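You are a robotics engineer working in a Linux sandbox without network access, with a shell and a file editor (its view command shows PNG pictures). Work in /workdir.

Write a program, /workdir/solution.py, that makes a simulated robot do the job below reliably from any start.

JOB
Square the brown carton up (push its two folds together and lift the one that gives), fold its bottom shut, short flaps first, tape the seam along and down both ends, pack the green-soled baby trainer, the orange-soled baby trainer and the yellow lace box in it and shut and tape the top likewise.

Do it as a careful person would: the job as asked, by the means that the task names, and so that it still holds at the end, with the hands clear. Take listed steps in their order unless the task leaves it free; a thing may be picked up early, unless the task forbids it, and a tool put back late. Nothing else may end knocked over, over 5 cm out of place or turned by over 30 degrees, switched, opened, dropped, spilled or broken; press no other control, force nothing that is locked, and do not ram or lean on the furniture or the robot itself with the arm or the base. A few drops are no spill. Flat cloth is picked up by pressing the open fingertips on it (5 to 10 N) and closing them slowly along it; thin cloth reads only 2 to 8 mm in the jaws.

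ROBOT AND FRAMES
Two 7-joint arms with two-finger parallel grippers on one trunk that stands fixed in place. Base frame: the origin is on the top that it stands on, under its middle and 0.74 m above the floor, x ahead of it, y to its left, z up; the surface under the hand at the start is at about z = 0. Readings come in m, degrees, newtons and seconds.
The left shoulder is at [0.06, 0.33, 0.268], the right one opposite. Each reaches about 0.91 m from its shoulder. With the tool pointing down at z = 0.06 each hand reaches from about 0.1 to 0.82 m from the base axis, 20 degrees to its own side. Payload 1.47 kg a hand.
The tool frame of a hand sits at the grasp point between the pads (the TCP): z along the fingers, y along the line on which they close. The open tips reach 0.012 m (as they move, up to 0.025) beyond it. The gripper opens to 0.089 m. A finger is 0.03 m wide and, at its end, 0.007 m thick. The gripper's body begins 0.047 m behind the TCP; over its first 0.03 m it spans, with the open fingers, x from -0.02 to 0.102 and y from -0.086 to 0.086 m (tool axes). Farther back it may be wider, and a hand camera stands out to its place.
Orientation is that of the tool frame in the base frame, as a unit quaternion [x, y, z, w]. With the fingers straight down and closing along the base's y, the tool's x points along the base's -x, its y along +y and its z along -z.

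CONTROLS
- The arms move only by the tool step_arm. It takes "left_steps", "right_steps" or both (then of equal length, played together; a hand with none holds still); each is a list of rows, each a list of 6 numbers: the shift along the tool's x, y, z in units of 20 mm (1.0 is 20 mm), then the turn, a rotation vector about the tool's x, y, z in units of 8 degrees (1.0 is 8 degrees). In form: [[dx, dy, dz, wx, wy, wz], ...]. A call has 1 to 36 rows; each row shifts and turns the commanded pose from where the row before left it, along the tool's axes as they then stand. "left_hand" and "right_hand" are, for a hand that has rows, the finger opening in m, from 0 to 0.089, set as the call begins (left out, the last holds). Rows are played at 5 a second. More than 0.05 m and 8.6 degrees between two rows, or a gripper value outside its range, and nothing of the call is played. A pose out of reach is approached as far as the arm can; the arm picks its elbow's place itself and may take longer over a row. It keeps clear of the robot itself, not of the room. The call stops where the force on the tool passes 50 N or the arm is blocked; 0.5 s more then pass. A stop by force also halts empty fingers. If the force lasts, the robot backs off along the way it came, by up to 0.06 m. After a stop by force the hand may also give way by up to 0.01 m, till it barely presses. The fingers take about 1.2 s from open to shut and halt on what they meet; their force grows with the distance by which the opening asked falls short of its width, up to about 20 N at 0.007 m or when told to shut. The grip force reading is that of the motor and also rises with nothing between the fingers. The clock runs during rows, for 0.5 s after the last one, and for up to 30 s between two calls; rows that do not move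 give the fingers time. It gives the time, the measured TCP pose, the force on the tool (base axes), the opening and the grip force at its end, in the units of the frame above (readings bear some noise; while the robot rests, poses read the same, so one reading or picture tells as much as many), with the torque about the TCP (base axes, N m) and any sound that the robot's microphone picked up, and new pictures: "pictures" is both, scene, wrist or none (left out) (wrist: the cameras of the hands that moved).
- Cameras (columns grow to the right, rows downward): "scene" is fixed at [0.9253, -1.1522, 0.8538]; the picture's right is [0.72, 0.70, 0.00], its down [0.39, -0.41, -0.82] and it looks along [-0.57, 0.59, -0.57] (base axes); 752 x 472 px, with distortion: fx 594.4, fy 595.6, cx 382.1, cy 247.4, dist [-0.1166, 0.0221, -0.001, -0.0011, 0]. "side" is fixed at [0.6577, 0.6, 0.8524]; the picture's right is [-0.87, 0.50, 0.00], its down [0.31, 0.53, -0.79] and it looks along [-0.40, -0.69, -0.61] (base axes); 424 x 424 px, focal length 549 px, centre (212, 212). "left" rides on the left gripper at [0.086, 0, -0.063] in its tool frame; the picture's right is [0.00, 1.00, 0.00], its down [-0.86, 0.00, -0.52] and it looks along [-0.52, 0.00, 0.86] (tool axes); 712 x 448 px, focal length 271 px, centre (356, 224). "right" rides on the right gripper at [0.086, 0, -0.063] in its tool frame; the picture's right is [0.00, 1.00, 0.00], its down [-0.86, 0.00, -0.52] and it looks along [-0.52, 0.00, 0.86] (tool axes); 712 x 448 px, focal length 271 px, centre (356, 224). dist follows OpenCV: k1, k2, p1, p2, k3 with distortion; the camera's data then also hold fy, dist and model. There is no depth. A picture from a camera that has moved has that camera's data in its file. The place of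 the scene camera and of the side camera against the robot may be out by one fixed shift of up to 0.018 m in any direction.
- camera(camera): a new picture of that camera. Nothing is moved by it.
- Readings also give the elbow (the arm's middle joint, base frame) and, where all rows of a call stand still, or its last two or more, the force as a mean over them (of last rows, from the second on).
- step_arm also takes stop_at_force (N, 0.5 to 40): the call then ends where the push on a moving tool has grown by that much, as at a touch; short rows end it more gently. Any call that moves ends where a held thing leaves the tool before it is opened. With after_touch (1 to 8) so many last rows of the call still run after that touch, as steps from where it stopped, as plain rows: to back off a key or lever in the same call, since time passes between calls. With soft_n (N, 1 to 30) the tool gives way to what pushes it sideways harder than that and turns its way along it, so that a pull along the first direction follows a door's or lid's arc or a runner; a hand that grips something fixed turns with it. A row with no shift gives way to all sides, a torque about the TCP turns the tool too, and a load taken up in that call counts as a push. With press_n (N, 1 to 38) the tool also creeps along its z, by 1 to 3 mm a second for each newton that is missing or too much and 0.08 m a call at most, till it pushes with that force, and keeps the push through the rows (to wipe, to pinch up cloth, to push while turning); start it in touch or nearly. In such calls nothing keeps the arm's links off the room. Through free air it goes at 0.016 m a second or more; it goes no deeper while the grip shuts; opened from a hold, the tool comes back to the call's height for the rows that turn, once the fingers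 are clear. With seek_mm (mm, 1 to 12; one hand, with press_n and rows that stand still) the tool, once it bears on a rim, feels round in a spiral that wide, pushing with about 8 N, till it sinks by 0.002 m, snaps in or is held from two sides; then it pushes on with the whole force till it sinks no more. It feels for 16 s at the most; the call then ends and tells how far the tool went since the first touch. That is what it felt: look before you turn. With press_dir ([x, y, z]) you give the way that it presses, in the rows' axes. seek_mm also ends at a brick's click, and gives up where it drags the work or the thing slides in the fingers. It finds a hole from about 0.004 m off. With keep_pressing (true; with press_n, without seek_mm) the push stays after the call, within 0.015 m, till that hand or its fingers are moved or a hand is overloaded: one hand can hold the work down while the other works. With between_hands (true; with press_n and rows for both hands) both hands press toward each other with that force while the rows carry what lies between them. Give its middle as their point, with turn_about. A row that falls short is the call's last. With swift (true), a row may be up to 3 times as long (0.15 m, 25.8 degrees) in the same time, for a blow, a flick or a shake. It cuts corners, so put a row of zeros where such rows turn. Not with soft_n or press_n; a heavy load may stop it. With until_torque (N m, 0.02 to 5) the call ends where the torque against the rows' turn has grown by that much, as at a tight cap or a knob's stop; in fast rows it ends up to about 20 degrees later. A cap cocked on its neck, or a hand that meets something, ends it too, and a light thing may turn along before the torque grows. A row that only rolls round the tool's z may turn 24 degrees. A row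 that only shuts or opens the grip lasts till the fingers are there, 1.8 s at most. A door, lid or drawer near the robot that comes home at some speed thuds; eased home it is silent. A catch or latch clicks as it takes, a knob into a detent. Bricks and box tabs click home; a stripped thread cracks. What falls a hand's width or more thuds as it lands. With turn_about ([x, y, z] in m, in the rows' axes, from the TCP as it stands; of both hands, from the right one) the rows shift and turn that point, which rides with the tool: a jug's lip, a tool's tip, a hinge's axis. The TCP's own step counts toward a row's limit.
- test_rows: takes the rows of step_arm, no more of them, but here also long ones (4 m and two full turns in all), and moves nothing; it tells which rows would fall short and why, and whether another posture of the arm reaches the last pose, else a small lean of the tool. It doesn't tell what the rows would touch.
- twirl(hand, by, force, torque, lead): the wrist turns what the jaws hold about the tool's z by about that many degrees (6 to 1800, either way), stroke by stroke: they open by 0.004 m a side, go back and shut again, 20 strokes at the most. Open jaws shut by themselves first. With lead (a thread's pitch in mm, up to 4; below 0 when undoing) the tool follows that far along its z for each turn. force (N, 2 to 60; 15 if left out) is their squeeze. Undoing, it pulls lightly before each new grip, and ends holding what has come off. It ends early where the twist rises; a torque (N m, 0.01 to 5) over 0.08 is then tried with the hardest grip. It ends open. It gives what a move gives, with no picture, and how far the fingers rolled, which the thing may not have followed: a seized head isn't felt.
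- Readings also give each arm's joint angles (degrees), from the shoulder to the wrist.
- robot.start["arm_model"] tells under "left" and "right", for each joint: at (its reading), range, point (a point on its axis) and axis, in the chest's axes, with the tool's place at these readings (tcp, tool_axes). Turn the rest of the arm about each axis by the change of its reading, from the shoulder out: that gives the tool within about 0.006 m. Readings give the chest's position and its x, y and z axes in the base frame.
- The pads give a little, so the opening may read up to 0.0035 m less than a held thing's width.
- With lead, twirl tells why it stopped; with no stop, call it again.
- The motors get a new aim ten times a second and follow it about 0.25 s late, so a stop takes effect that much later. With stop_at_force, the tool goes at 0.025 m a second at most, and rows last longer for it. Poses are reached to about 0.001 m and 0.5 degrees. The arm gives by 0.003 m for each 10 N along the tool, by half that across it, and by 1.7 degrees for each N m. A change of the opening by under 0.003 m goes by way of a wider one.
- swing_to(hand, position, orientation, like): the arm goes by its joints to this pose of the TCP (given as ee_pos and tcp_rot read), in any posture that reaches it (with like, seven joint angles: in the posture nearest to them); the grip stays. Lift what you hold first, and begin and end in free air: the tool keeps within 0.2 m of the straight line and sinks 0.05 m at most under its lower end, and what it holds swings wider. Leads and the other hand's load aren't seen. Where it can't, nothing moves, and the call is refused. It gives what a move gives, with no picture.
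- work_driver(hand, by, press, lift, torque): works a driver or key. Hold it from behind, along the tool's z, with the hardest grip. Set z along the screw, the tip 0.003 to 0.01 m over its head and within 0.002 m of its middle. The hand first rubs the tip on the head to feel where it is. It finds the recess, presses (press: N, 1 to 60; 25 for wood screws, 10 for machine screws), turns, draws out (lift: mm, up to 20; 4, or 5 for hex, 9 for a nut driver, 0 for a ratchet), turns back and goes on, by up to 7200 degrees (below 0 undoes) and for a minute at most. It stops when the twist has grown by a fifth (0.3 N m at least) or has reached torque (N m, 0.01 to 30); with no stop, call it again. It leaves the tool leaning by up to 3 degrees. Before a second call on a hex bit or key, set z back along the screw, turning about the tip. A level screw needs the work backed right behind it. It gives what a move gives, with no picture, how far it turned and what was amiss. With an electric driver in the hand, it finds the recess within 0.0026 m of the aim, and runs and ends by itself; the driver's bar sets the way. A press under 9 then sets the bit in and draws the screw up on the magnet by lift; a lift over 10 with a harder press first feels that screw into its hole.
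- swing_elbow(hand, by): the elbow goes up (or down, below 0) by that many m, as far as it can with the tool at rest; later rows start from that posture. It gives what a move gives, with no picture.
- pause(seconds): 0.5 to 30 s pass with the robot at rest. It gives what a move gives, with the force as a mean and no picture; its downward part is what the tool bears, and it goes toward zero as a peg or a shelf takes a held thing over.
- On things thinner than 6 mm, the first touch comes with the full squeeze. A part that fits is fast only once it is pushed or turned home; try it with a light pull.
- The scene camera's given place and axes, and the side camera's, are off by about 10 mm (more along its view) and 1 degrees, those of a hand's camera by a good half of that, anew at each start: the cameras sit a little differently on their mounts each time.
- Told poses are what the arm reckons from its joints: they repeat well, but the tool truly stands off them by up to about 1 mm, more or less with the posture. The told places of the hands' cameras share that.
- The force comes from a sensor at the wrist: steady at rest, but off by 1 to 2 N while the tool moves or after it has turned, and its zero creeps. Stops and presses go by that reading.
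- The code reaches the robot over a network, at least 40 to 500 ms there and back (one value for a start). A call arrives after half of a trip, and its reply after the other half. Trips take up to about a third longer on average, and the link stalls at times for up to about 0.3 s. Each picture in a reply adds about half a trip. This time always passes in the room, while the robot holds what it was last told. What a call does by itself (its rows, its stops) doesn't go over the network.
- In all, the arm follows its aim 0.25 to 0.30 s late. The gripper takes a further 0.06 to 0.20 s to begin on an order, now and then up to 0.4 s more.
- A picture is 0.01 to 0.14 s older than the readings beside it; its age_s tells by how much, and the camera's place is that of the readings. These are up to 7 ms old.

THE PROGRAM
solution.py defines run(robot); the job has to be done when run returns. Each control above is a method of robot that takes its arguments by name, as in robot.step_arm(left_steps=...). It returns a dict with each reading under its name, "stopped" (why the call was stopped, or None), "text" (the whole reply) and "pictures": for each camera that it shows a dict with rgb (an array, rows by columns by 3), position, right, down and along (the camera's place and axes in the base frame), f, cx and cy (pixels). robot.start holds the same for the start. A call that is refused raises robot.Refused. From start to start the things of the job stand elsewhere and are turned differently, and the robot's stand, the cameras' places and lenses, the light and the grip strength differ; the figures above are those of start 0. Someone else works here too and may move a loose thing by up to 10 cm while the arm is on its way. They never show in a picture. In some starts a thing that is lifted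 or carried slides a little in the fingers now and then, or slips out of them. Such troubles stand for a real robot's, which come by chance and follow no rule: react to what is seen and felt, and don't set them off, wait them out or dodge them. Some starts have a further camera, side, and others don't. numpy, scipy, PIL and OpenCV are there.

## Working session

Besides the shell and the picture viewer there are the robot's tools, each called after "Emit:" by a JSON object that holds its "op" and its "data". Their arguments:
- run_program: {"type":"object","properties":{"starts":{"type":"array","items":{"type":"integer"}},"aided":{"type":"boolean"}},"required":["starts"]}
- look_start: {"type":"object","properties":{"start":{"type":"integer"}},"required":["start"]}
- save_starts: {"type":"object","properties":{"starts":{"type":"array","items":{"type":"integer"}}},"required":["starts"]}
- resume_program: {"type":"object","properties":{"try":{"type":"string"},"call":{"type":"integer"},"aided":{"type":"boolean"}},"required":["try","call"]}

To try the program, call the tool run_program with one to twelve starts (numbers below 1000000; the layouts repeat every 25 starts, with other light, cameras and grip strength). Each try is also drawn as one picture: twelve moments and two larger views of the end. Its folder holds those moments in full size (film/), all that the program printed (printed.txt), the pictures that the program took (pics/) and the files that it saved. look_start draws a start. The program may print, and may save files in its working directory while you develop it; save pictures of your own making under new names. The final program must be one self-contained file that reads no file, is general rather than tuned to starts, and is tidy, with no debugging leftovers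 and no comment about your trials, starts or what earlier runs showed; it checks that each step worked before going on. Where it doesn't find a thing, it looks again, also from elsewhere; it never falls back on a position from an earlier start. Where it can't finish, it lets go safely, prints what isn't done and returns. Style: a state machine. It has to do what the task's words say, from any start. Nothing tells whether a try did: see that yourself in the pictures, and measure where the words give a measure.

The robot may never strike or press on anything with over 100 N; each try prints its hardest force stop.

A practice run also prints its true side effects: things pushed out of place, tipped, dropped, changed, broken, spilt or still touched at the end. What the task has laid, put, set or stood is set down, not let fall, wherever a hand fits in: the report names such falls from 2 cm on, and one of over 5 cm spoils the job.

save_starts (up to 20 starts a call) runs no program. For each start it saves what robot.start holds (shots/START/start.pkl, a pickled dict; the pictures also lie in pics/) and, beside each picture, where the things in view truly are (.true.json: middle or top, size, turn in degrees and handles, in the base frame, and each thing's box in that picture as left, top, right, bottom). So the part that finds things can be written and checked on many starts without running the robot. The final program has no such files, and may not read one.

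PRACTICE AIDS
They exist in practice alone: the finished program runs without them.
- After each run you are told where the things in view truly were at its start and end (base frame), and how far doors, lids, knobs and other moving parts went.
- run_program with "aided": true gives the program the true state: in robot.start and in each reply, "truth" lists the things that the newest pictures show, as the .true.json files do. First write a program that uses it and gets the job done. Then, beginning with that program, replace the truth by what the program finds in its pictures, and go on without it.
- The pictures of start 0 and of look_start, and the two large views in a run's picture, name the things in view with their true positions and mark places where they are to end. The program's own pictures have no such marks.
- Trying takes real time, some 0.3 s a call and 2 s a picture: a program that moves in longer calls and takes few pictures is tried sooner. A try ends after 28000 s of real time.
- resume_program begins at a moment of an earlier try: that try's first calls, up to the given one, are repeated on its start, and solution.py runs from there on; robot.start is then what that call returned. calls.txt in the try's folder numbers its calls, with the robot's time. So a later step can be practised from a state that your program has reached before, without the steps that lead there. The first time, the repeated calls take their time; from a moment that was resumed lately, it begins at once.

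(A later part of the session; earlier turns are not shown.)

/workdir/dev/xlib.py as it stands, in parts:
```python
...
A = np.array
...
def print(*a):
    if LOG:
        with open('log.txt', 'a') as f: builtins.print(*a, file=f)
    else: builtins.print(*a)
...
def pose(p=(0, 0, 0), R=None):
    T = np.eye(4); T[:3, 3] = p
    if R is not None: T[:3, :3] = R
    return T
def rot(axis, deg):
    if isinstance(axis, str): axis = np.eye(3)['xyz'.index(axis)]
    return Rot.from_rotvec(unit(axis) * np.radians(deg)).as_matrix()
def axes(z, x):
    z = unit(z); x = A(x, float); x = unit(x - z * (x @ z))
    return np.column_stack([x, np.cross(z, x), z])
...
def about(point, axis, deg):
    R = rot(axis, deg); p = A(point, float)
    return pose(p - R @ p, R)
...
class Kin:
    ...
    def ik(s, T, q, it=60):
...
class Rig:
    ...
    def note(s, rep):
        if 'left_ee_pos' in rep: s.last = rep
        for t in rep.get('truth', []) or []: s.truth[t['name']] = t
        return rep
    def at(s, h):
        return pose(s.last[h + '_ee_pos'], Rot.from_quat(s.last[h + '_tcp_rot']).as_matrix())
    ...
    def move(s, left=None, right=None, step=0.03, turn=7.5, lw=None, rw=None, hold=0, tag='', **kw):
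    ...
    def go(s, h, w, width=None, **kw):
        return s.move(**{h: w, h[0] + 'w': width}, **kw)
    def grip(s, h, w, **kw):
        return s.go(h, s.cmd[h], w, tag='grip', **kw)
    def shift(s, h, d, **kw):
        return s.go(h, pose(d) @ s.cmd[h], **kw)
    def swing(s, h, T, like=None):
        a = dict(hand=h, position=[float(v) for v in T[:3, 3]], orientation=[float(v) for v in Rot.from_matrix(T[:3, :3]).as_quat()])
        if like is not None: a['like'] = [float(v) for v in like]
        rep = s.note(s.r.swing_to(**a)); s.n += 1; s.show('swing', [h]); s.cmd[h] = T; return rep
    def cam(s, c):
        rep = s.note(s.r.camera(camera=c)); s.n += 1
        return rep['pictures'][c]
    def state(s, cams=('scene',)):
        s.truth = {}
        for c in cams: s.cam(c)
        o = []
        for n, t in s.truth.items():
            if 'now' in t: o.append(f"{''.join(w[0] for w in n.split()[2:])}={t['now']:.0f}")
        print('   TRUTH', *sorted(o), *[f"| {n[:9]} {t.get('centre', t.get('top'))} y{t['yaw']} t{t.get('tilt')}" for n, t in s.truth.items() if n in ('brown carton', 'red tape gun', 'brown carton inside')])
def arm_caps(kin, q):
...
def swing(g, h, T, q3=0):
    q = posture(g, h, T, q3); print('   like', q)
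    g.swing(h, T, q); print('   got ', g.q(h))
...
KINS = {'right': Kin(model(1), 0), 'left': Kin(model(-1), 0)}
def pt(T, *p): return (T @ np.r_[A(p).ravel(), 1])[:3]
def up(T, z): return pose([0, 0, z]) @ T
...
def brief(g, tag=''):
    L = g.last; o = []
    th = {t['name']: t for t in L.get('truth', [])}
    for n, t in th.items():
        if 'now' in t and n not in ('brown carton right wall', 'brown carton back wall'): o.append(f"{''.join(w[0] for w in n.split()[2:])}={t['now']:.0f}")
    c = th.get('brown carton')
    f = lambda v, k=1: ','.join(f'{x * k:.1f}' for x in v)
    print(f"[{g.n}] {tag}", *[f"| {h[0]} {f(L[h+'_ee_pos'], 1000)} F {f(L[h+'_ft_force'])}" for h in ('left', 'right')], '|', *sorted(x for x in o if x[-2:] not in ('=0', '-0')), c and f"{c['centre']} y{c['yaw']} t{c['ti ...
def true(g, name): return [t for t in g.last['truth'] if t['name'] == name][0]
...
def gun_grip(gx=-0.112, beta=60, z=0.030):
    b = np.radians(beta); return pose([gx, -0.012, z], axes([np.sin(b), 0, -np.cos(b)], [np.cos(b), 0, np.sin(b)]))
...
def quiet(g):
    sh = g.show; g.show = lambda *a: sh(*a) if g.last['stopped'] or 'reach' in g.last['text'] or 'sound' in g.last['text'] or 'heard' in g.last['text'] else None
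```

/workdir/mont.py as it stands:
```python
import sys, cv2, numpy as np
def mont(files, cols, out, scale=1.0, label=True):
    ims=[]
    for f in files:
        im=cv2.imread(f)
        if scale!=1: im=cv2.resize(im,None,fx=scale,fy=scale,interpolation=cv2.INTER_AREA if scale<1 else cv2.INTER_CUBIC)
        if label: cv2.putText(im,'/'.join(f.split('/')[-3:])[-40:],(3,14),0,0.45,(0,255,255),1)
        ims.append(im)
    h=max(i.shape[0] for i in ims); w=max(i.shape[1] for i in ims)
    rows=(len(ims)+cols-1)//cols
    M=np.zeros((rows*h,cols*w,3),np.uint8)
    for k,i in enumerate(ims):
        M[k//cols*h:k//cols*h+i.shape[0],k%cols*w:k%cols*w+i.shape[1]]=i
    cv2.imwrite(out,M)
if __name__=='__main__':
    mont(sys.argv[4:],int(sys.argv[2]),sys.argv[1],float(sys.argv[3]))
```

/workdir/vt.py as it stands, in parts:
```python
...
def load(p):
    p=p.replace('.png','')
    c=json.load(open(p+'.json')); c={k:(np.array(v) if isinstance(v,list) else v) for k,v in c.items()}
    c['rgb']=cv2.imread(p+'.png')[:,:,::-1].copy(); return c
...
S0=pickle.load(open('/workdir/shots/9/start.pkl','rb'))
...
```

View /workdir/tmp/m.png

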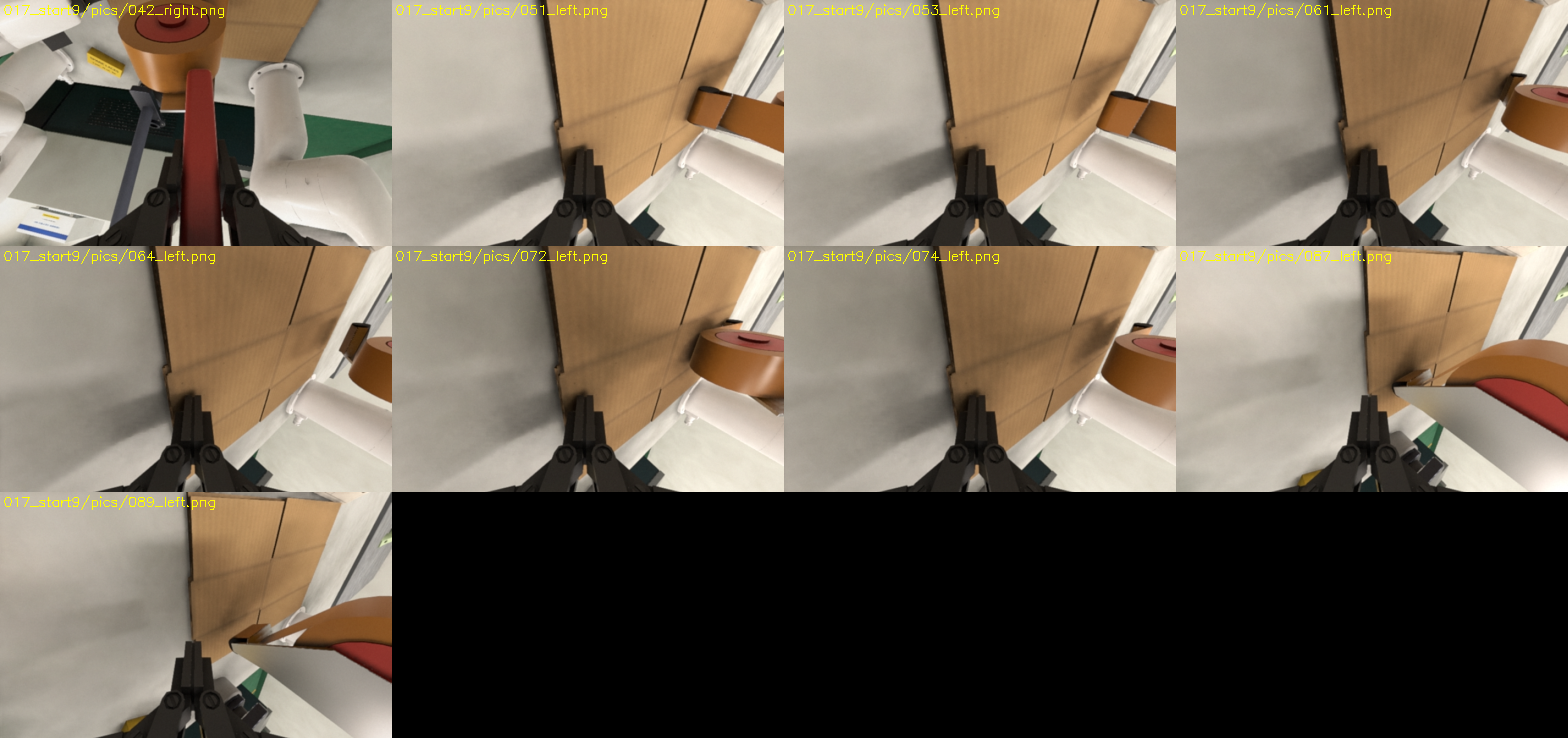

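```bash
cd /workdir
cat > lay.py <<'EOF'
from vt import *
def things(s):
    o={}
    for f in glob.glob(f'shots/{s}/pics/*.true.json'):
        for t in json.load(open(f))['things']: o[t['name']]=t
    return o
def rect(c,yaw,sx,sy,off=0):
    T=pose([c[0],c[1],0],rot('z',yaw)); return A([pt(T,off+a*sx/2,b*sy/2,0)[:2] for a,b in((1,1),(1,-1),(-1,-1),(-1,1))])
if __name__=='__main__':
    im=np.full((850,1400,3),255,np.uint8); px=lambda P:np.int32(np.c_[(0.55-A(P)[:,1])*1000,(0.7-A(P)[:,0])*1000])
    for v in np.arange(-0.8,0.71,0.1):
        cv2.polylines(im,[px([[v,-1],[v,1]]),px([[-1,v],[1,v]])],False,(225,225,225)); cv2.putText(im,f'{v:.1f}',tuple(px([[v,0.55]])[0]),0,0.4,0); cv2.putText(im,f'{v:.1f}',tuple(px([[0.68,v]])[0]),0,0.4,0)
    for s in range(25):
        if s in(0,17): continue
        o=things(s)
        for n,col in(('leaflet',(0,0,255)),('notebook',(0,120,0)),('green-soled baby trainer',(0,220,0)),('orange-soled baby trainer',(0,150,255)),('yellow lace box',(0,220,220)),('red tape gun',(200,0,200))):
            if n in o: t=o[n]; cv2.polylines(im,[px(rect(t['centre'],t['yaw'],*t['size'][:2]))],True,col)
        t=o['brown carton']; cv2.polylines(im,[px(rect(t['centre'],t['yaw'],.37,.243,.075))],True,(200,120,60))
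        l=o.get('leaflet'); print(s,t['centre'][:2],t['yaw'],l and (l['centre'][:2],l['yaw']),[n for n in o if 'carton' not in n and 'trainer' not in n and n not in('leaflet','notebook','yellow lace box','red tape gun')])
    for c,r in(((.06,.33),75),((.06,-.33),75),((0,0),45)): cv2.circle(im,tuple(px([c])[0]),r,0,2)
    cv2.imwrite('tmp/a.png',im)
EOF
python3 lay.py
```

```text
1 [0.126, -0.095] -90.0 ([0.485, -0.17], -90.0) []
2 [0.188, -0.124] -101.0 ([0.464, -0.18], -79.0) []Traceback (most recent call last):
  File "/workdir/lay.py", line 18, in <module>
    t=o['brown carton']; cv2.polylines(im,[px(rect(t['centre'],t['yaw'],.37,.243,.075))],True,(200,120,60))
      ~^^^^^^^^^^^^^^^^
KeyError: 'brown carton'
```

View /workdir/tmp/a.png

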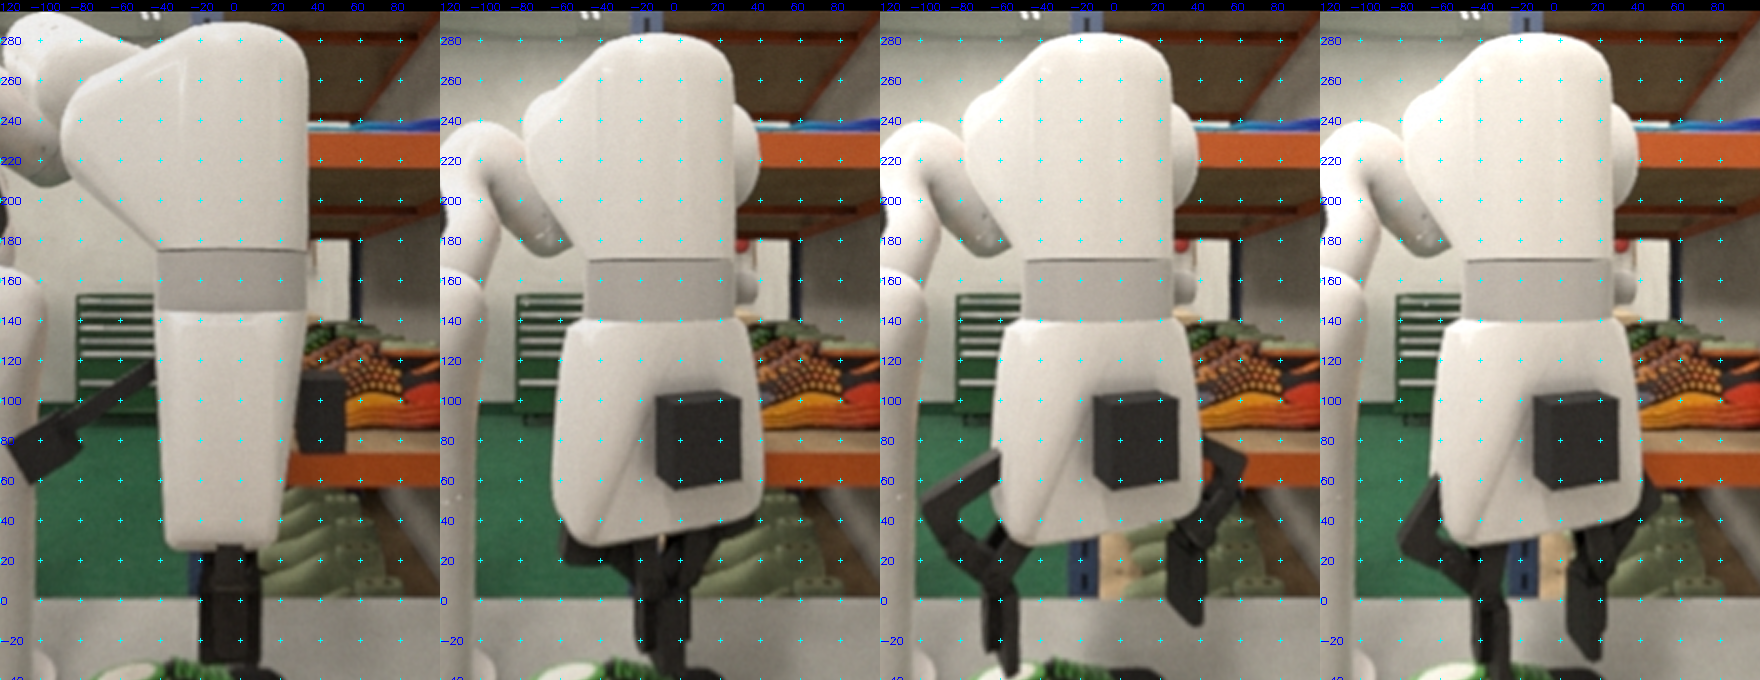

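```bash
cd /workdir && python3 - <<'EOF'
s=open('lay.py').read()
s=s.replace("    return o\n","""    if 'brown carton' not in o:
        t=[v for k,v in o.items() if 'flap' in k and 'back' in k]
        if t:
            t=t[0]; a=A(t['axis'])*(-1 if 'top' in t['name'] else 1); yaw=np.degrees(np.arctan2(a[1],a[0]))
            o['brown carton']=dict(centre=list(np.round(A(t['pivot'])-rot('z',yaw)@[.15,.046*(1 if 'top' in t['name'] else -1),0],3)),yaw=round(yaw))
        else: o['brown carton']=dict(centre=[.126,-.095,0],yaw=-90.01)
    return o
""",1).replace("print(s,t['centre'][:2]","print(s,A(t['centre'][:2])")
open('lay.py','w').write(s)
EOF
python3 lay.py
```

```text
1 [ 0.126 -0.095] -90.0 ([0.485, -0.17], -90.0) []
2 [ 0.188 -0.124] -101.0 ([0.464, -0.18], -79.0) []
3 [ 0.126 -0.095] -90 ([0.485, -0.17], -90.0) []
4 [ 0.154 -0.104] -99.0 ([0.477, -0.259], -85.0) []
5 [ 0.2   -0.123] -103.0 ([0.496, -0.154], -97.0) []
6 [ 0.144 -0.077] -72 ([0.419, -0.164], -81.0) []
7 [ 0.226 -0.113] -100.0 ([0.49, -0.222], -91.0) ['pen pot']
8 [ 0.126 -0.145] -90.0 ([0.485, -0.22], -90.0) []
9 [ 0.239 -0.058] -88.0 ([0.474, -0.144], -93.0) []
10 [ 0.126 -0.095] -90.0 ([0.485, -0.17], -90.0) []
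11 [ 0.217 -0.229] -87.0 ([0.44, -0.206], -88.0) ['pen pot']
12 [ 0.167 -0.11 ] -85.0 ([0.434, -0.106], -95.0) []
13 [ 0.181 -0.176] -77.0 ([0.482, -0.192], -90.0) []
14 [ 0.126 -0.095] -90.0 ([0.485, -0.17], -90.0) []
15 [ 0.155 -0.128] -122.0 ([0.508, -0.22], -88.0) []
16 [ 0.126 -0.095] -90.0 ([0.485, -0.17], -90.0) []
18 [ 0.18  -0.201] -95.0 ([0.46, -0.304], -96.0) ['pen pot']
19 [ 0.126 -0.095] -90.0 ([0.485, -0.17], -90.0) []
20 [ 0.126 -0.095] -90.0 ([0.485, -0.17], -90.0) []
21 [ 0.126 -0.095] -90.0 ([0.485, -0.17], -90.0) []
22 [ 0.15  -0.134] -94.0 ([0.499, -0.09], -87.0) []
23 [ 0.126 -0.095] -90.0 ([0.485, -0.17], -90.0) []
24 [ 0.126 -0.145] -90.0 ([0.485, -0.22], -90.0) []
```

View /workdir/tmp/a.png

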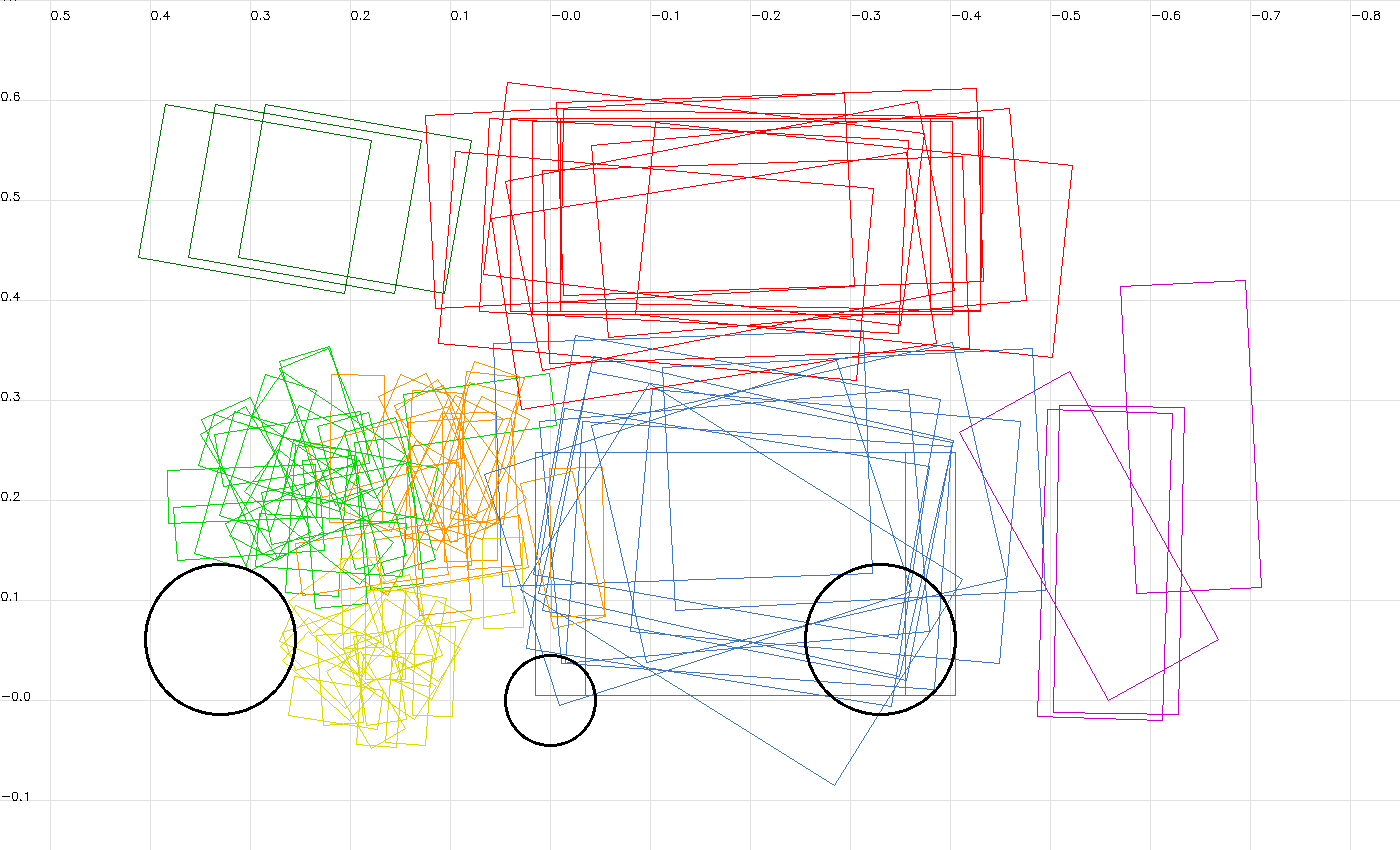

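```bash
cd /workdir && cat dev/e5.py; tail -22 runs/013_start9/log.txt | cut -c1-220; head -9 runs/014_start9/log.txt | cut -c1-220; python3 mont.py tmp/m.png 3 1.0 runs/014_start9/pics/{121_side,122_left,142_side}.png
```

```text
def run(robot):
    g = Rig(robot)
    sh = g.show; g.show = lambda *a: sh(*a) if g.last['stopped'] or 'reach' in g.last['text'] else None
    C = pose([0.246, -0.07, 0], rot('z', -90))
    LA = C @ tip([-0.125, 0, 0.001], down(180), 0.024)
    B = lambda a: A([0.11 + 0.15 * np.cos(np.radians(a)), 0, 0.15 * np.sin(np.radians(a)) - 0.012])
    RB = lambda a, d=0: C @ about(B(a), 'y', max(0, a - 90) * 0) @ tip(B(a) + [0.015 + d, 0, 0], down(0), 0.024)
    g.cam('side'); g.cam('left')
    ang = lambda: true(g, 'brown carton left wall')['now']
    g.move(left=LA, right=RB(31, 0.0), step=0.005); brief(g, 'pushed')
    a0 = 30
    for top in (60, 90, 105, 120):
        if top == 90:
            L = C @ tip([-0.118, 0, 0.005], rot('y', -45) @ down(90))
            g.go('left', [pose([0, 0.05, 0]) @ LA, pose([0, 0.08, 0.2]) @ LA, pose([0, 0.03, 0.17]) @ L], 0)
            g.go('left', [pose([0, 0.01, 0.01]) @ L, L]); print(g.q('left'))
        g.go('right', [RB(a, 0.002) for a in np.linspace(a0, top, 12)], step=0.005, hold=5); brief(g, top)
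        g.cam('side'); g.cam('left')
        for a in range(top, top - 60, -5):
            g.go('right', RB(a, 0.006), step=0.005); 
            if ang() > a + 3: break
        brief(g, 'released')
        g.note(robot.pause(seconds=10)); brief(g, 'later'); a0 = ang() - 3
    g.cam('side')
[3] pushed | l 247.5,64.8,25.1 F 1.0,27.0,18.3 | r 246.5,-322.1,88.7 F -1.1,0.4,-0.3 | bbf=4 lw=31 rbf=-2 [0.25, -0.061, 0.002] y-90.0 t0 
[4] 60 | l 246.7,61.3,25.0 F 0.2,21.3,13.9 | r 248.5,-274.4,149.8 F -3.9,-13.3,16.5 | bbf=1 lw=57 rbf=-2 [0.251, -0.065, 0.002] y-90.0 t0 
[14] released | l 245.2,53.2,25.2 F -0.4,1.6,1.6 | r 246.2,-334.7,74.9 F -0.6,0.2,-0.6 | bbf=-2 lw=33 rbf=1 [0.251, -0.073, 0.002] y-89.0 t0 
[14] later | l 245.2,53.2,25.2 F -0.3,1.6,1.8 | r 246.3,-334.8,75.0 F -0.3,0.0,-0.7 | bbf=-2 lw=33 rbf=1 [0.251, -0.073, 0.002] y-89.0 t0 
[ 31.5   0.7   9.6 165.1 117.1  37.1 -71.5]
[18] 90 | l 245.3,64.7,22.8 F -1.1,3.0,-0.2 | r 246.6,-196.3,163.1 F -0.5,-1.2,0.0 | bbf=-1 lw=91 rbf=1 [0.253, -0.07, 0.002] y-89.0 t0 
[32] released | l 245.3,64.3,22.8 F -0.7,1.5,0.3 | r 246.2,-322.3,98.4 F -1.2,0.4,-0.4 | bbf=-1 lw=38 rbf=1 [0.252, -0.066, 0.002] y-90.0 t0 
[32] later | l 245.3,64.3,22.8 F -0.9,1.3,0.0 | r 246.3,-322.2,98.5 F -0.7,0.5,-0.5 | bbf=-1 lw=38 rbf=1 [0.252, -0.066, 0.002] y-90.0 t0 
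[34] 105 | l 245.1,65.7,22.3 F -1.0,5.2,-0.9 | r 246.2,-158.4,157.9 F -0.9,-3.7,0.0 | bbf=-1 lw=120 rbf=1 [0.251, -0.098, 0.013] y-90.0 t0 
[37] released | l 245.2,65.4,22.5 F -1.0,4.0,-0.5 | r 247.0,-162.0,157.9 F -1.3,-2.4,-0.1 | bbf=-1 lw=117 rbf=1 [0.251, -0.094, 0.01] y-90.0 t1 
[37] later | l 245.2,65.4,22.5 F -1.0,3.9,-0.8 | r 247.0,-162.0,157.8 F -1.1,-2.6,-0.1 | bbf=-1 lw=117 rbf=1 [0.25, -0.094, 0.01] y-90.0 t1 
[38] 120 | l 244.6,66.4,21.1 F -0.2,6.8,-3.4 | r 247.7,-121.0,147.8 F -1.4,-7.2,9.7 | bbf=-1 ftf=1 lw=135 rbf=1 [0.249, -0.108, 0.011] y-91.0 t5 
[41] released | l 244.7,65.2,21.6 F -0.7,3.6,-3.3 | r 247.8,-123.0,148.1 F -1.2,-0.5,7.7 | bbf=-1 ftf=1 lw=135 rbf=1 [0.249, -0.11, 0.011] y-91.0 t5 
[41] later | l 245.0,64.7,21.8 F -0.9,3.4,-4.3 | r 247.9,-123.5,148.1 F -0.8,-2.3,8.3 | bbf=-1 ftf=1 lw=135 rbf=1 [0.249, -0.11, 0.011] y-91.0 t5 
[3] rel | l 245.3,64.3,22.5 F -1.0,0.9,0.2 | r 246.8,-146.7,148.3 F -0.6,1.4,1.1 | bbf=-1 ftf=1 lw=129 rbf=1 [0.248, -0.133, 0.002] y-91.0 t0 
[4] rel | l 245.2,64.4,22.4 F -1.0,1.0,0.3 | r 246.5,-168.6,152.2 F -0.6,1.3,1.4 | bbf=-1 ftf=1 lw=127 rbf=1 [0.247, -0.15, 0.002] y-91.0 t0 
[5] rel | l 245.2,64.4,22.4 F -1.1,1.0,0.1 | r 246.7,-191.3,156.6 F -0.9,1.8,1.7 | bbf=-1 ftf=1 lw=124 rbf=1 [0.247, -0.169, 0.002] y-90.0 t0 
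[6] rel | l 245.2,64.4,22.4 F -1.0,1.0,0.7 | r 246.2,-213.5,160.1 F 0.2,0.7,0.7 | bbf=-1 ftf=1 lw=122 rbf=1 [0.246, -0.187, 0.002] y-90.0 t0 
[7] rel | l 245.2,64.3,22.5 F -1.0,1.0,0.7 | r 247.0,-235.4,166.0 F -1.1,2.3,4.9 | bbf=-1 ftf=1 lw=117 rbf=1 [0.247, -0.199, 0.002] y-90.0 t0 
[8] rel | l 245.2,64.4,22.5 F -1.0,0.9,0.8 | r 248.2,-257.7,173.2 F -0.4,4.5,11.3 | bbf=-1 ftf=1 lw=110 rbf=4 [0.25, -0.203, 0.002] y-92.0 t0 
[8] later | l 245.2,64.4,22.5 F -1.0,1.3,0.7 | r 248.4,-257.9,173.0 F -0.2,4.2,10.7 | bbf=-1 ftf=1 lw=110 rbf=4 [0.251, -0.203, 0.002] y-92.0 t0 
[9] rel | l 245.3,64.4,22.5 F -1.1,1.3,0.7 | r 248.8,-287.5,180.2 F -3.1,5.0,24.9 | bbf=-1 ftf=1 lw=98 rbf=8 [0.252, -0.204, 0.002] y-92.0 t0 
[10]  t=239.0 | r p=[ 0.2475 -0.2941  0.1982] F=[0.2, -0.8, 1.6] M=[0.07, -0.02, 0.0] w=0.0296 g=0.0 STOP:stopped in row 3 (right hand): the held thing left the tool; the commanded pose is now the measured one 
```

View /workdir/tmp/m.png

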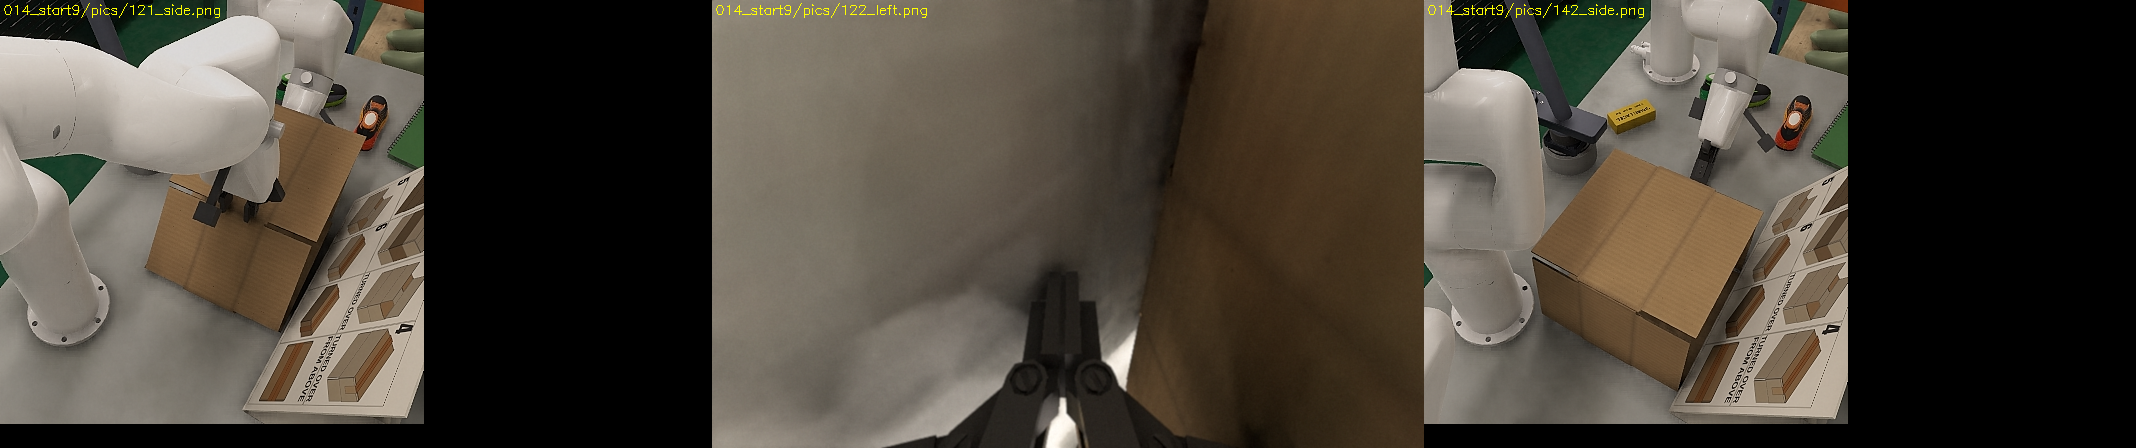

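```bash
cd /workdir && grep -h "^\[-\|^[-0-9]* \[\|} \[" runs/016_start9/log.txt runs/017_start9/log.txt | sed 's/.*} //' ; cat > /tmp/t.py <<'EOF'
import sys; sys.path.insert(0,'/workdir')
from vt import *
k=KINS['right']; G = pose([0.241, -0.545, 0], rot('z', 13)); H = gun_grip()
q=A([ -93.2,18.3,-16.4,148.5,54.7,72.,-170.4])
for a in range(5,91,5):
    q,ok=k.ik(up(G @ about([0.151, 0, 0], 'y', a) @ H, 0.001),q)
print(q,ok)
print(S0['text'])
EOF
python3 /tmp/t.py
```

```text
[-131.9  -20.   104.   103.1   -0.3   93.8  -43.7]
[ 0.4175 -0.5046  0.2026]
[-132.3   38.1  141.1  111.9   -5.3  125.7   16. ]
[-117.2   26.9  151.5  131.5   13.2   91.    34.5]
50 [-127.9   52.7  110.5  145.5   -0.8   93.7   -4.7]
-20 [-106.2   10.4  149.4  122.4    2.8  101.9   50.9]
-38 [-98.4 -13.7 147.2 108.7   7.6 106.7  55.6]
10 [-112.2   52.5  171.   159.5    0.3   41.   147.5]
[-82.076   20.8136  74.603  100.8902 -28.8108 103.3232 -15.4768] True
time: 0.0
left_ee_pos: [0.4387, 0.3053, 0.2802]
left_tcp_rot: [-0.001, 1.0, 0.0, 0.001]
left_ft_force: [0.0, 0.0, 0.0]
left_torque: [0.0, 0.0, 0.0]
left_width: 0.0887
left_finger_force: 0.0
left_joint angles: [71.7, -37.0, -53.3, 125.8, -29.5, 79.8, -149.6]
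left_elbow: [0.0519, 0.4867, 0.521]
right_ee_pos: [0.4809, -0.1193, 0.2648]
right_tcp_rot: [-0.001, 1.0, 0.001, 0.001]
right_ft_force: [0.0, 0.0, 0.0]
right_torque: [0.0, 0.0, 0.0]
right_width: 0.0887
right_finger_force: 0.0
right_joint angles: [22.0, -1.2, 4.6, 112.2, 0.1, 68.8, -153.5]
right_elbow: [0.1011, -0.3092, 0.562]
chest position: [0.0, -0.0001, 0.268]
chest axes: [[1.0, 0.0004, 0.0], [-0.0004, 1.0, 0.0], [0.0, 0.0, 1.0]]
```

```bash
cd /workdir && cat >> dev/xlib.py <<'EOF'
def squeeze_pose(c, s, half, roll, tilt=15):
    """s=+1 left, -1 right; c carton centre; roll about world y of camera from up"""
    t = np.radians(tilt); R = axes([0, -s * np.cos(t), -np.sin(t)], [0, 0, 1])
    T = pose(A([0, s * half, 0]) - 0.021 * R[:, 2] - 0.015 * R[:, 0], R)
    return pose(c, rot('y', roll)) @ T
EOF
cat > dev/e10.py <<'EOF'
def run(robot):
    g = Rig(robot); quiet(g); g.cam('side'); g.cam('left')
    g.shift('right', [0, -0.005, 0.06], step=0.005, hold=5); brief(g, 'free')
    g.note(robot.pause(seconds=20)); brief(g, 'later')
    g.shift('right', [0, -0.1, 0.05]); g.shift('left', [0, 0.03, 0.01])
    c = A(true(g, 'brown carton left wall')['centre']) + [0, -0.112, 0]; print(c)
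    P = lambda s, half, roll=-45, z=0: squeeze_pose(c + [0, 0, z], s, half, roll)
    g.go('left', [pose([0.02, 0, 0.1]) @ g.cmd['left'], P(1, 0.17, z=0.04), P(1, 0.14)], 0.06); print(g.q('left'))
    g.grip('right', 0.06); swing(g, 'right', P(-1, 0.17, z=0.2)); g.go('right', [P(-1, 0.17, z=0.02), P(-1, 0.14)]); print(g.q('right')); brief(g, 'placed'); g.cam('side')
    g.move(left=P(1, 0.105), right=P(-1, 0.105), step=0.003, stop_at_force=5); brief(g, 'touch')
    half = (g.at('left')[1, 3] - P(1, 0)[1, 3] - g.at('right')[1, 3] + P(-1, 0)[1, 3]) / 2; print(half); half -= 0.003
    g.move(left=P(1, half), right=P(-1, half), hold=3); brief(g, 'squeeze'); g.cam('side')
    lift = lambda a: 0.079 * np.cos(np.radians(a)) + 0.122 * np.sin(np.radians(a)) - 0.079 + 0.006
    for a0 in (0, 30, 60):
        g.move(left=[P(1, half, a - 45, lift(a)) for a in range(a0, a0 + 31, 5)], right=[P(-1, half, a - 45, lift(a)) for a in range(a0, a0 + 31, 5)]); brief(g, a0 + 30); print(g.q('left'), g.q('right'))
    g.cam('side')
    g.move(left=P(1, half, 45, 0.043), right=P(-1, half, 45, 0.043), step=0.002, hold=2); brief(g, 'down')
    g.move(left=P(1, 0.14, 45, 0.043), right=P(-1, 0.14, 45, 0.043), step=0.004, hold=2); brief(g, 'free'); g.cam('side')
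EOF
./mk e10
```

```text
(no output)
```

Emit:
{"op": "resume_program", "data": {"try": "013_start9", "call": 88, "aided": true}}

```text
start 9: the program ran to its end; ended at 270 s after 21 calls; force stops 0; side effects: none; picture: runs/018_start9/film.png
truly, at the start (base frame, m): brown carton middle [0.239, -0.058, 0.002], turned -88.0 degrees; green-soled baby trainer middle [0.224, 0.294, 0.029], turned -66.0 degrees; brown carton inside top [0.199, -0.059, 0.079], turned -88.0 degrees; orange-soled baby trainer middle [0.247, 0.154, 0.029], turned 67.0 degrees; yellow lace box middle [0.06, 0.138, 0.013], turned -124.0 degrees; leaflet middle [0.474, -0.144, 0.133], turned -93.0 degrees; notebook middle [0.501, 0.295, 0.007], turned -10.0 degrees; brown carton back top flap middle [0.327, -0.206, 0.011], turned to 0.0 degrees (shut 90.0, open 0.0); brown carton front top flap middle [0.322, -0.056, 0.002], turned to 0.0 degrees (shut 90.0, open 0.0); brown carton left top flap middle [0.318, -0.021, 0.008], turned to 0.0 degrees (shut 90.0, open 0.0); brown carton right top flap middle [0.324, -0.241, 0.004], turned to -0.0 degrees (shut 90.0, open 0.0); brown carton back wall middle [0.243, -0.208, 0.011], turned to 178.0 degrees (shut 90.0, open 0.0); brown carton left wall middle [0.238, -0.023, 0.008], turned to 2.0 degrees (shut 90.0, open 0.0); brown carton right wall middle [0.244, -0.243, 0.004], turned to 2.0 degrees (shut 90.0, open 0.0); brown carton back bottom flap middle [0.159, -0.21, 0.011], turned to 0.0 degrees (shut 90.0, open 0.0); brown carton front bottom flap middle [0.155, -0.061, 0.002], turned to 0.0 degrees (shut 90.0, open 0.0)
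truly, at the end (base frame, m): brown carton middle [0.248, -0.11, 0.002], turned -91.0 degrees; green-soled baby trainer middle [0.224, 0.294, 0.029], turned -66.0 degrees; orange-soled baby trainer middle [0.359, 0.269, 0.029], turned 1.0 degrees; yellow lace box middle [0.06, 0.138, 0.013], turned -124.0 degrees; brown carton right wall middle [0.245, -0.217, 0.079], turned to 93.0 degrees (shut 90.0, open 0.0); brown carton left wall middle [0.251, 0.006, 0.079], turned to 93.0 degrees (shut 90.0, open 0.0); brown carton left bottom flap middle [0.171, 0.008, 0.079], turned to 0.0 degrees (shut 90.0, open 0.0); brown carton right top flap middle [0.325, -0.219, 0.079], turned to -0.0 degrees (shut 90.0, open 0.0); brown carton right bottom flap middle [0.165, -0.215, 0.078], turned to 0.8 degrees (shut 90.0, open 0.0); brown carton left top flap middle [0.331, 0.004, 0.079], turned to 0.0 degrees (shut 90.0, open 0.0); brown carton back wall middle [0.248, -0.102, 0.155], turned to 87.0 degrees (shut 90.0, open 0.0); brown carton back bottom flap middle [0.164, -0.099, 0.156], turned to -1.1 degrees (shut 90.0, open 0.0); brown carton back top flap middle [0.332, -0.104, 0.155], turned to 0.0 degrees (shut 90.0, open 0.0); brown carton front top flap middle [0.332, -0.112, 0.003], turned to 1.2 degrees (shut 90.0, open 0.0); brown carton front bottom flap middle [0.164, -0.107, 0.002], turned to 0.1 degrees (shut 90.0, open 0.0); leaflet middle [0.474, -0.144, 0.133], turned -93.0 degrees
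truly, parts that move: brown carton back top flap turns from 90 (shut) to 0 (open) degrees: 0 at the start, 0 to 0 on the way, 0 at the end; brown carton front top flap turns from 90 (shut) to 0 (open) degrees: 0 at the start, 0 to 1.2 on the way, 1.2 at the end; brown carton left top flap turns from 90 (shut) to 0 (open) degrees: 0 at the start, 0 to 0 on the way, 0 at the end; brown carton right top flap turns from 90 (shut) to 0 (open) degrees: -0 at the start, -0 to -0 on the way, -0 at the end; brown carton back wall turns from 90 (shut) to 0 (open) degrees: 178 at the start, 45 to 178 on the way, 87 at the end; brown carton left wall turns from 90 (shut) to 0 (open) degrees: 2 at the start, 2 to 135 on the way, 93 at the end; brown carton right wall turns from 90 (shut) to 0 (open) degrees: 2 at the start, 2 to 135 on the way, 93 at the end; brown carton back bottom flap turns from 90 (shut) to 0 (open) degrees: 0 at the start, -1.1 to 0 on the way, -1.1 at the end
```

```bash
cd /workdir && ./last 0.9 4 side
```

```text
runs/018_start9
[3] free | l 245.1,64.2,22.1 F -1.1,1.0,0.2 | r 246.5,-129.3,203.3 F -0.7,0.5,-1.1 | bbf=-1 ftf=1 lw=93 rbf=1 [0.248, -0.11, 0.002] y-91.0 t0 
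[3] later | l 245.1,64.1,22.1 F -1.1,1.3,0.6 | r 246.5,-129.3,203.3 F -0.9,0.7,-0.7 | bbf=-1 ftf=1 lw=93 rbf=1 [0.248, -0.11, 0.002] y-91.0 t0 
[ 0.251 -0.106  0.079]
[6]  t=243.9 | l p=[0.2507 0.0835 0.0601] F=[-1.1, 1.4, 0.3] M=[-0.12, -0.27, 0.29] w=0.0595 g=0.0 STOP:stopped in row 3 (left hand): the arm was blocked (forearm on something outside); the commanded pose is now the measured one t
[ 115.6  -43.4  -82.9  159.8  127.8   -4.6 -103.1]
   like [-78.8464 -27.8529  18.7449 157.8993  47.8139 121.2395 161.2058]
   got  [-76.8 -27.6  16.9 158.2  47.8 120.4 161.6]
[-61.8  17.9  13.3 161.4  50.9  77.1 137.3]
[9] placed | l 250.7,83.7,60.1 F -1.0,1.2,0.6 | r 257.0,-270.3,72.0 F 1.1,-0.4,-0.7 | bbf=-1 ftf=1 lw=93 rbf=1 [0.248, -0.11, 0.002] y-91.0 t0 
[11]  t=256.5 | l p=[0.2549 0.0458 0.068 ] F=[0.5, -0.8, 0.2] M=[0.15, 0.04, -0.1] w=0.0595 g=0.0 | r p=[ 0.2578 -0.248   0.0716] F=[-0.1, -0.6, 0.0] M=[0.02, 0.0, 0.0] w=0.0605 g=0.0  left hand out of reach, approached as far as 
[11] touch | l 254.9,45.8,68.0 F 0.5,-0.8,0.2 | r 257.8,-248.0,71.6 F -0.1,-0.6,0.0 | bbf=-1 ftf=1 lw=93 rbf=1 [0.248, -0.11, 0.002] y-91.0 t0 
0.12273327197139175
[12]  t=257.5 | l p=[0.2546 0.0453 0.0674] F=[0.6, -0.9, -0.1] M=[0.12, 0.04, -0.11] w=0.0595 g=0.0 | r p=[ 0.2579 -0.248   0.0716] F=[-0.1, -0.5, -0.1] M=[0.02, 0.0, -0.01] w=0.0605 g=0.0  left hand out of reach, approached as fa
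[12] squeeze | l 254.6,45.3,67.4 F 0.6,-0.9,-0.1 | r 257.9,-248.0,71.6 F -0.1,-0.5,-0.1 | bbf=-1 ftf=1 lw=93 rbf=1 [0.248, -0.11, 0.002] y-91.0 t0 
[14]  t=260.9 | l p=[0.2548 0.0459 0.0681] F=[0.9, -0.5, -0.2] M=[0.09, 0.04, -0.18] w=0.0595 g=0.0 | r p=[ 0.2576 -0.2477  0.0734] F=[-0.4, -0.7, 0.1] M=[0.0, -0.01, -0.03] w=0.0605 g=0.2  left hand out of reach, approached as fa
[14] 30 | l 254.8,45.9,68.1 F 0.9,-0.5,-0.2 | r 257.6,-247.7,73.4 F -0.4,-0.7,0.1 | bbf=-1 ftf=1 lw=93 rbf=1 [0.248, -0.11, 0.002] y-91.0 t0 
[  16.1   -4.7   24.4  175.3  145.9   59.4 -175.3] [ 43.3  68.9 -70.  159.3  79.  140.1 114. ]
[15]  t=261.9 | l p=[0.2549 0.0456 0.0682] F=[0.8, -0.9, -0.4] M=[0.07, 0.04, -0.13] w=0.0595 g=0.1 | r p=[ 0.2569 -0.248   0.0844] F=[0.2, -0.6, -0.2] M=[0.04, 0.0, 0.03] w=0.0605 g=0.0  left hand out of reach, approached as far 
[15] 60 | l 254.9,45.6,68.2 F 0.8,-0.9,-0.4 | r 256.9,-248.0,84.4 F 0.2,-0.6,-0.2 | bbf=-1 ftf=1 lw=93 rbf=1 [0.248, -0.11, 0.002] y-91.0 t0 
[  16.2   -4.6   24.3  175.2  146.    59.4 -175.3] [ 45.9  68.6 -74.  160.   77.  140.7 121.3]
[16]  t=262.9 | l p=[0.2548 0.0457 0.0682] F=[0.7, -0.9, -0.3] M=[0.09, 0.04, -0.13] w=0.0595 g=0.0 | r p=[ 0.2554 -0.2486  0.0906] F=[-0.5, -0.7, -0.2] M=[0.05, -0.02, -0.07] w=0.0605 g=0.0  left hand out of reach, approached as 
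[16] 90 | l 254.8,45.7,68.2 F 0.7,-0.9,-0.3 | r 255.4,-248.6,90.6 F -0.5,-0.7,-0.2 | bbf=-1 ftf=1 lw=93 rbf=1 [0.248, -0.11, 0.002] y-91.0 t0 
[  16.2   -4.6   24.3  175.3  146.    59.3 -175.3] [ 48.2  69.7 -76.8 160.1  75.5 141.9 128.2]
[18]  t=268.1 | l p=[0.2462 0.0396 0.1056] F=[0.4, -0.7, -0.3] M=[0.05, 0.05, -0.1] w=0.0595 g=0.0 | r p=[ 0.2477 -0.2498  0.1095] F=[-1.1, 0.2, -0.3] M=[0.02, -0.04, -0.17] w=0.0605 g=0.1  right hand out of reach, approached as f
[18] down | l 246.2,39.6,105.6 F 0.4,-0.7,-0.3 | r 247.7,-249.8,109.5 F -1.1,0.2,-0.3 | bbf=-1 ftf=1 lw=93 rbf=1 [0.248, -0.11, 0.002] y-91.0 t0 
[19]  t=269.3 | l p=[0.2457 0.0426 0.1074] F=[0.2, -0.5, -0.2] M=[0.06, 0.03, -0.06] w=0.0595 g=0.0 | r p=[ 0.2477 -0.2498  0.1096] F=[-1.0, -0.3, -0.4] M=[0.05, -0.04, -0.16] w=0.0605 g=0.1  right hand out of reach, approached as
[19] free | l 245.7,42.6,107.4 F 0.2,-0.5,-0.2 | r 247.7,-249.8,109.6 F -1.0,-0.3,-0.4 | bbf=-1 ftf=1 lw=93 rbf=1 [0.248, -0.11, 0.002] y-91.0 t0 
```

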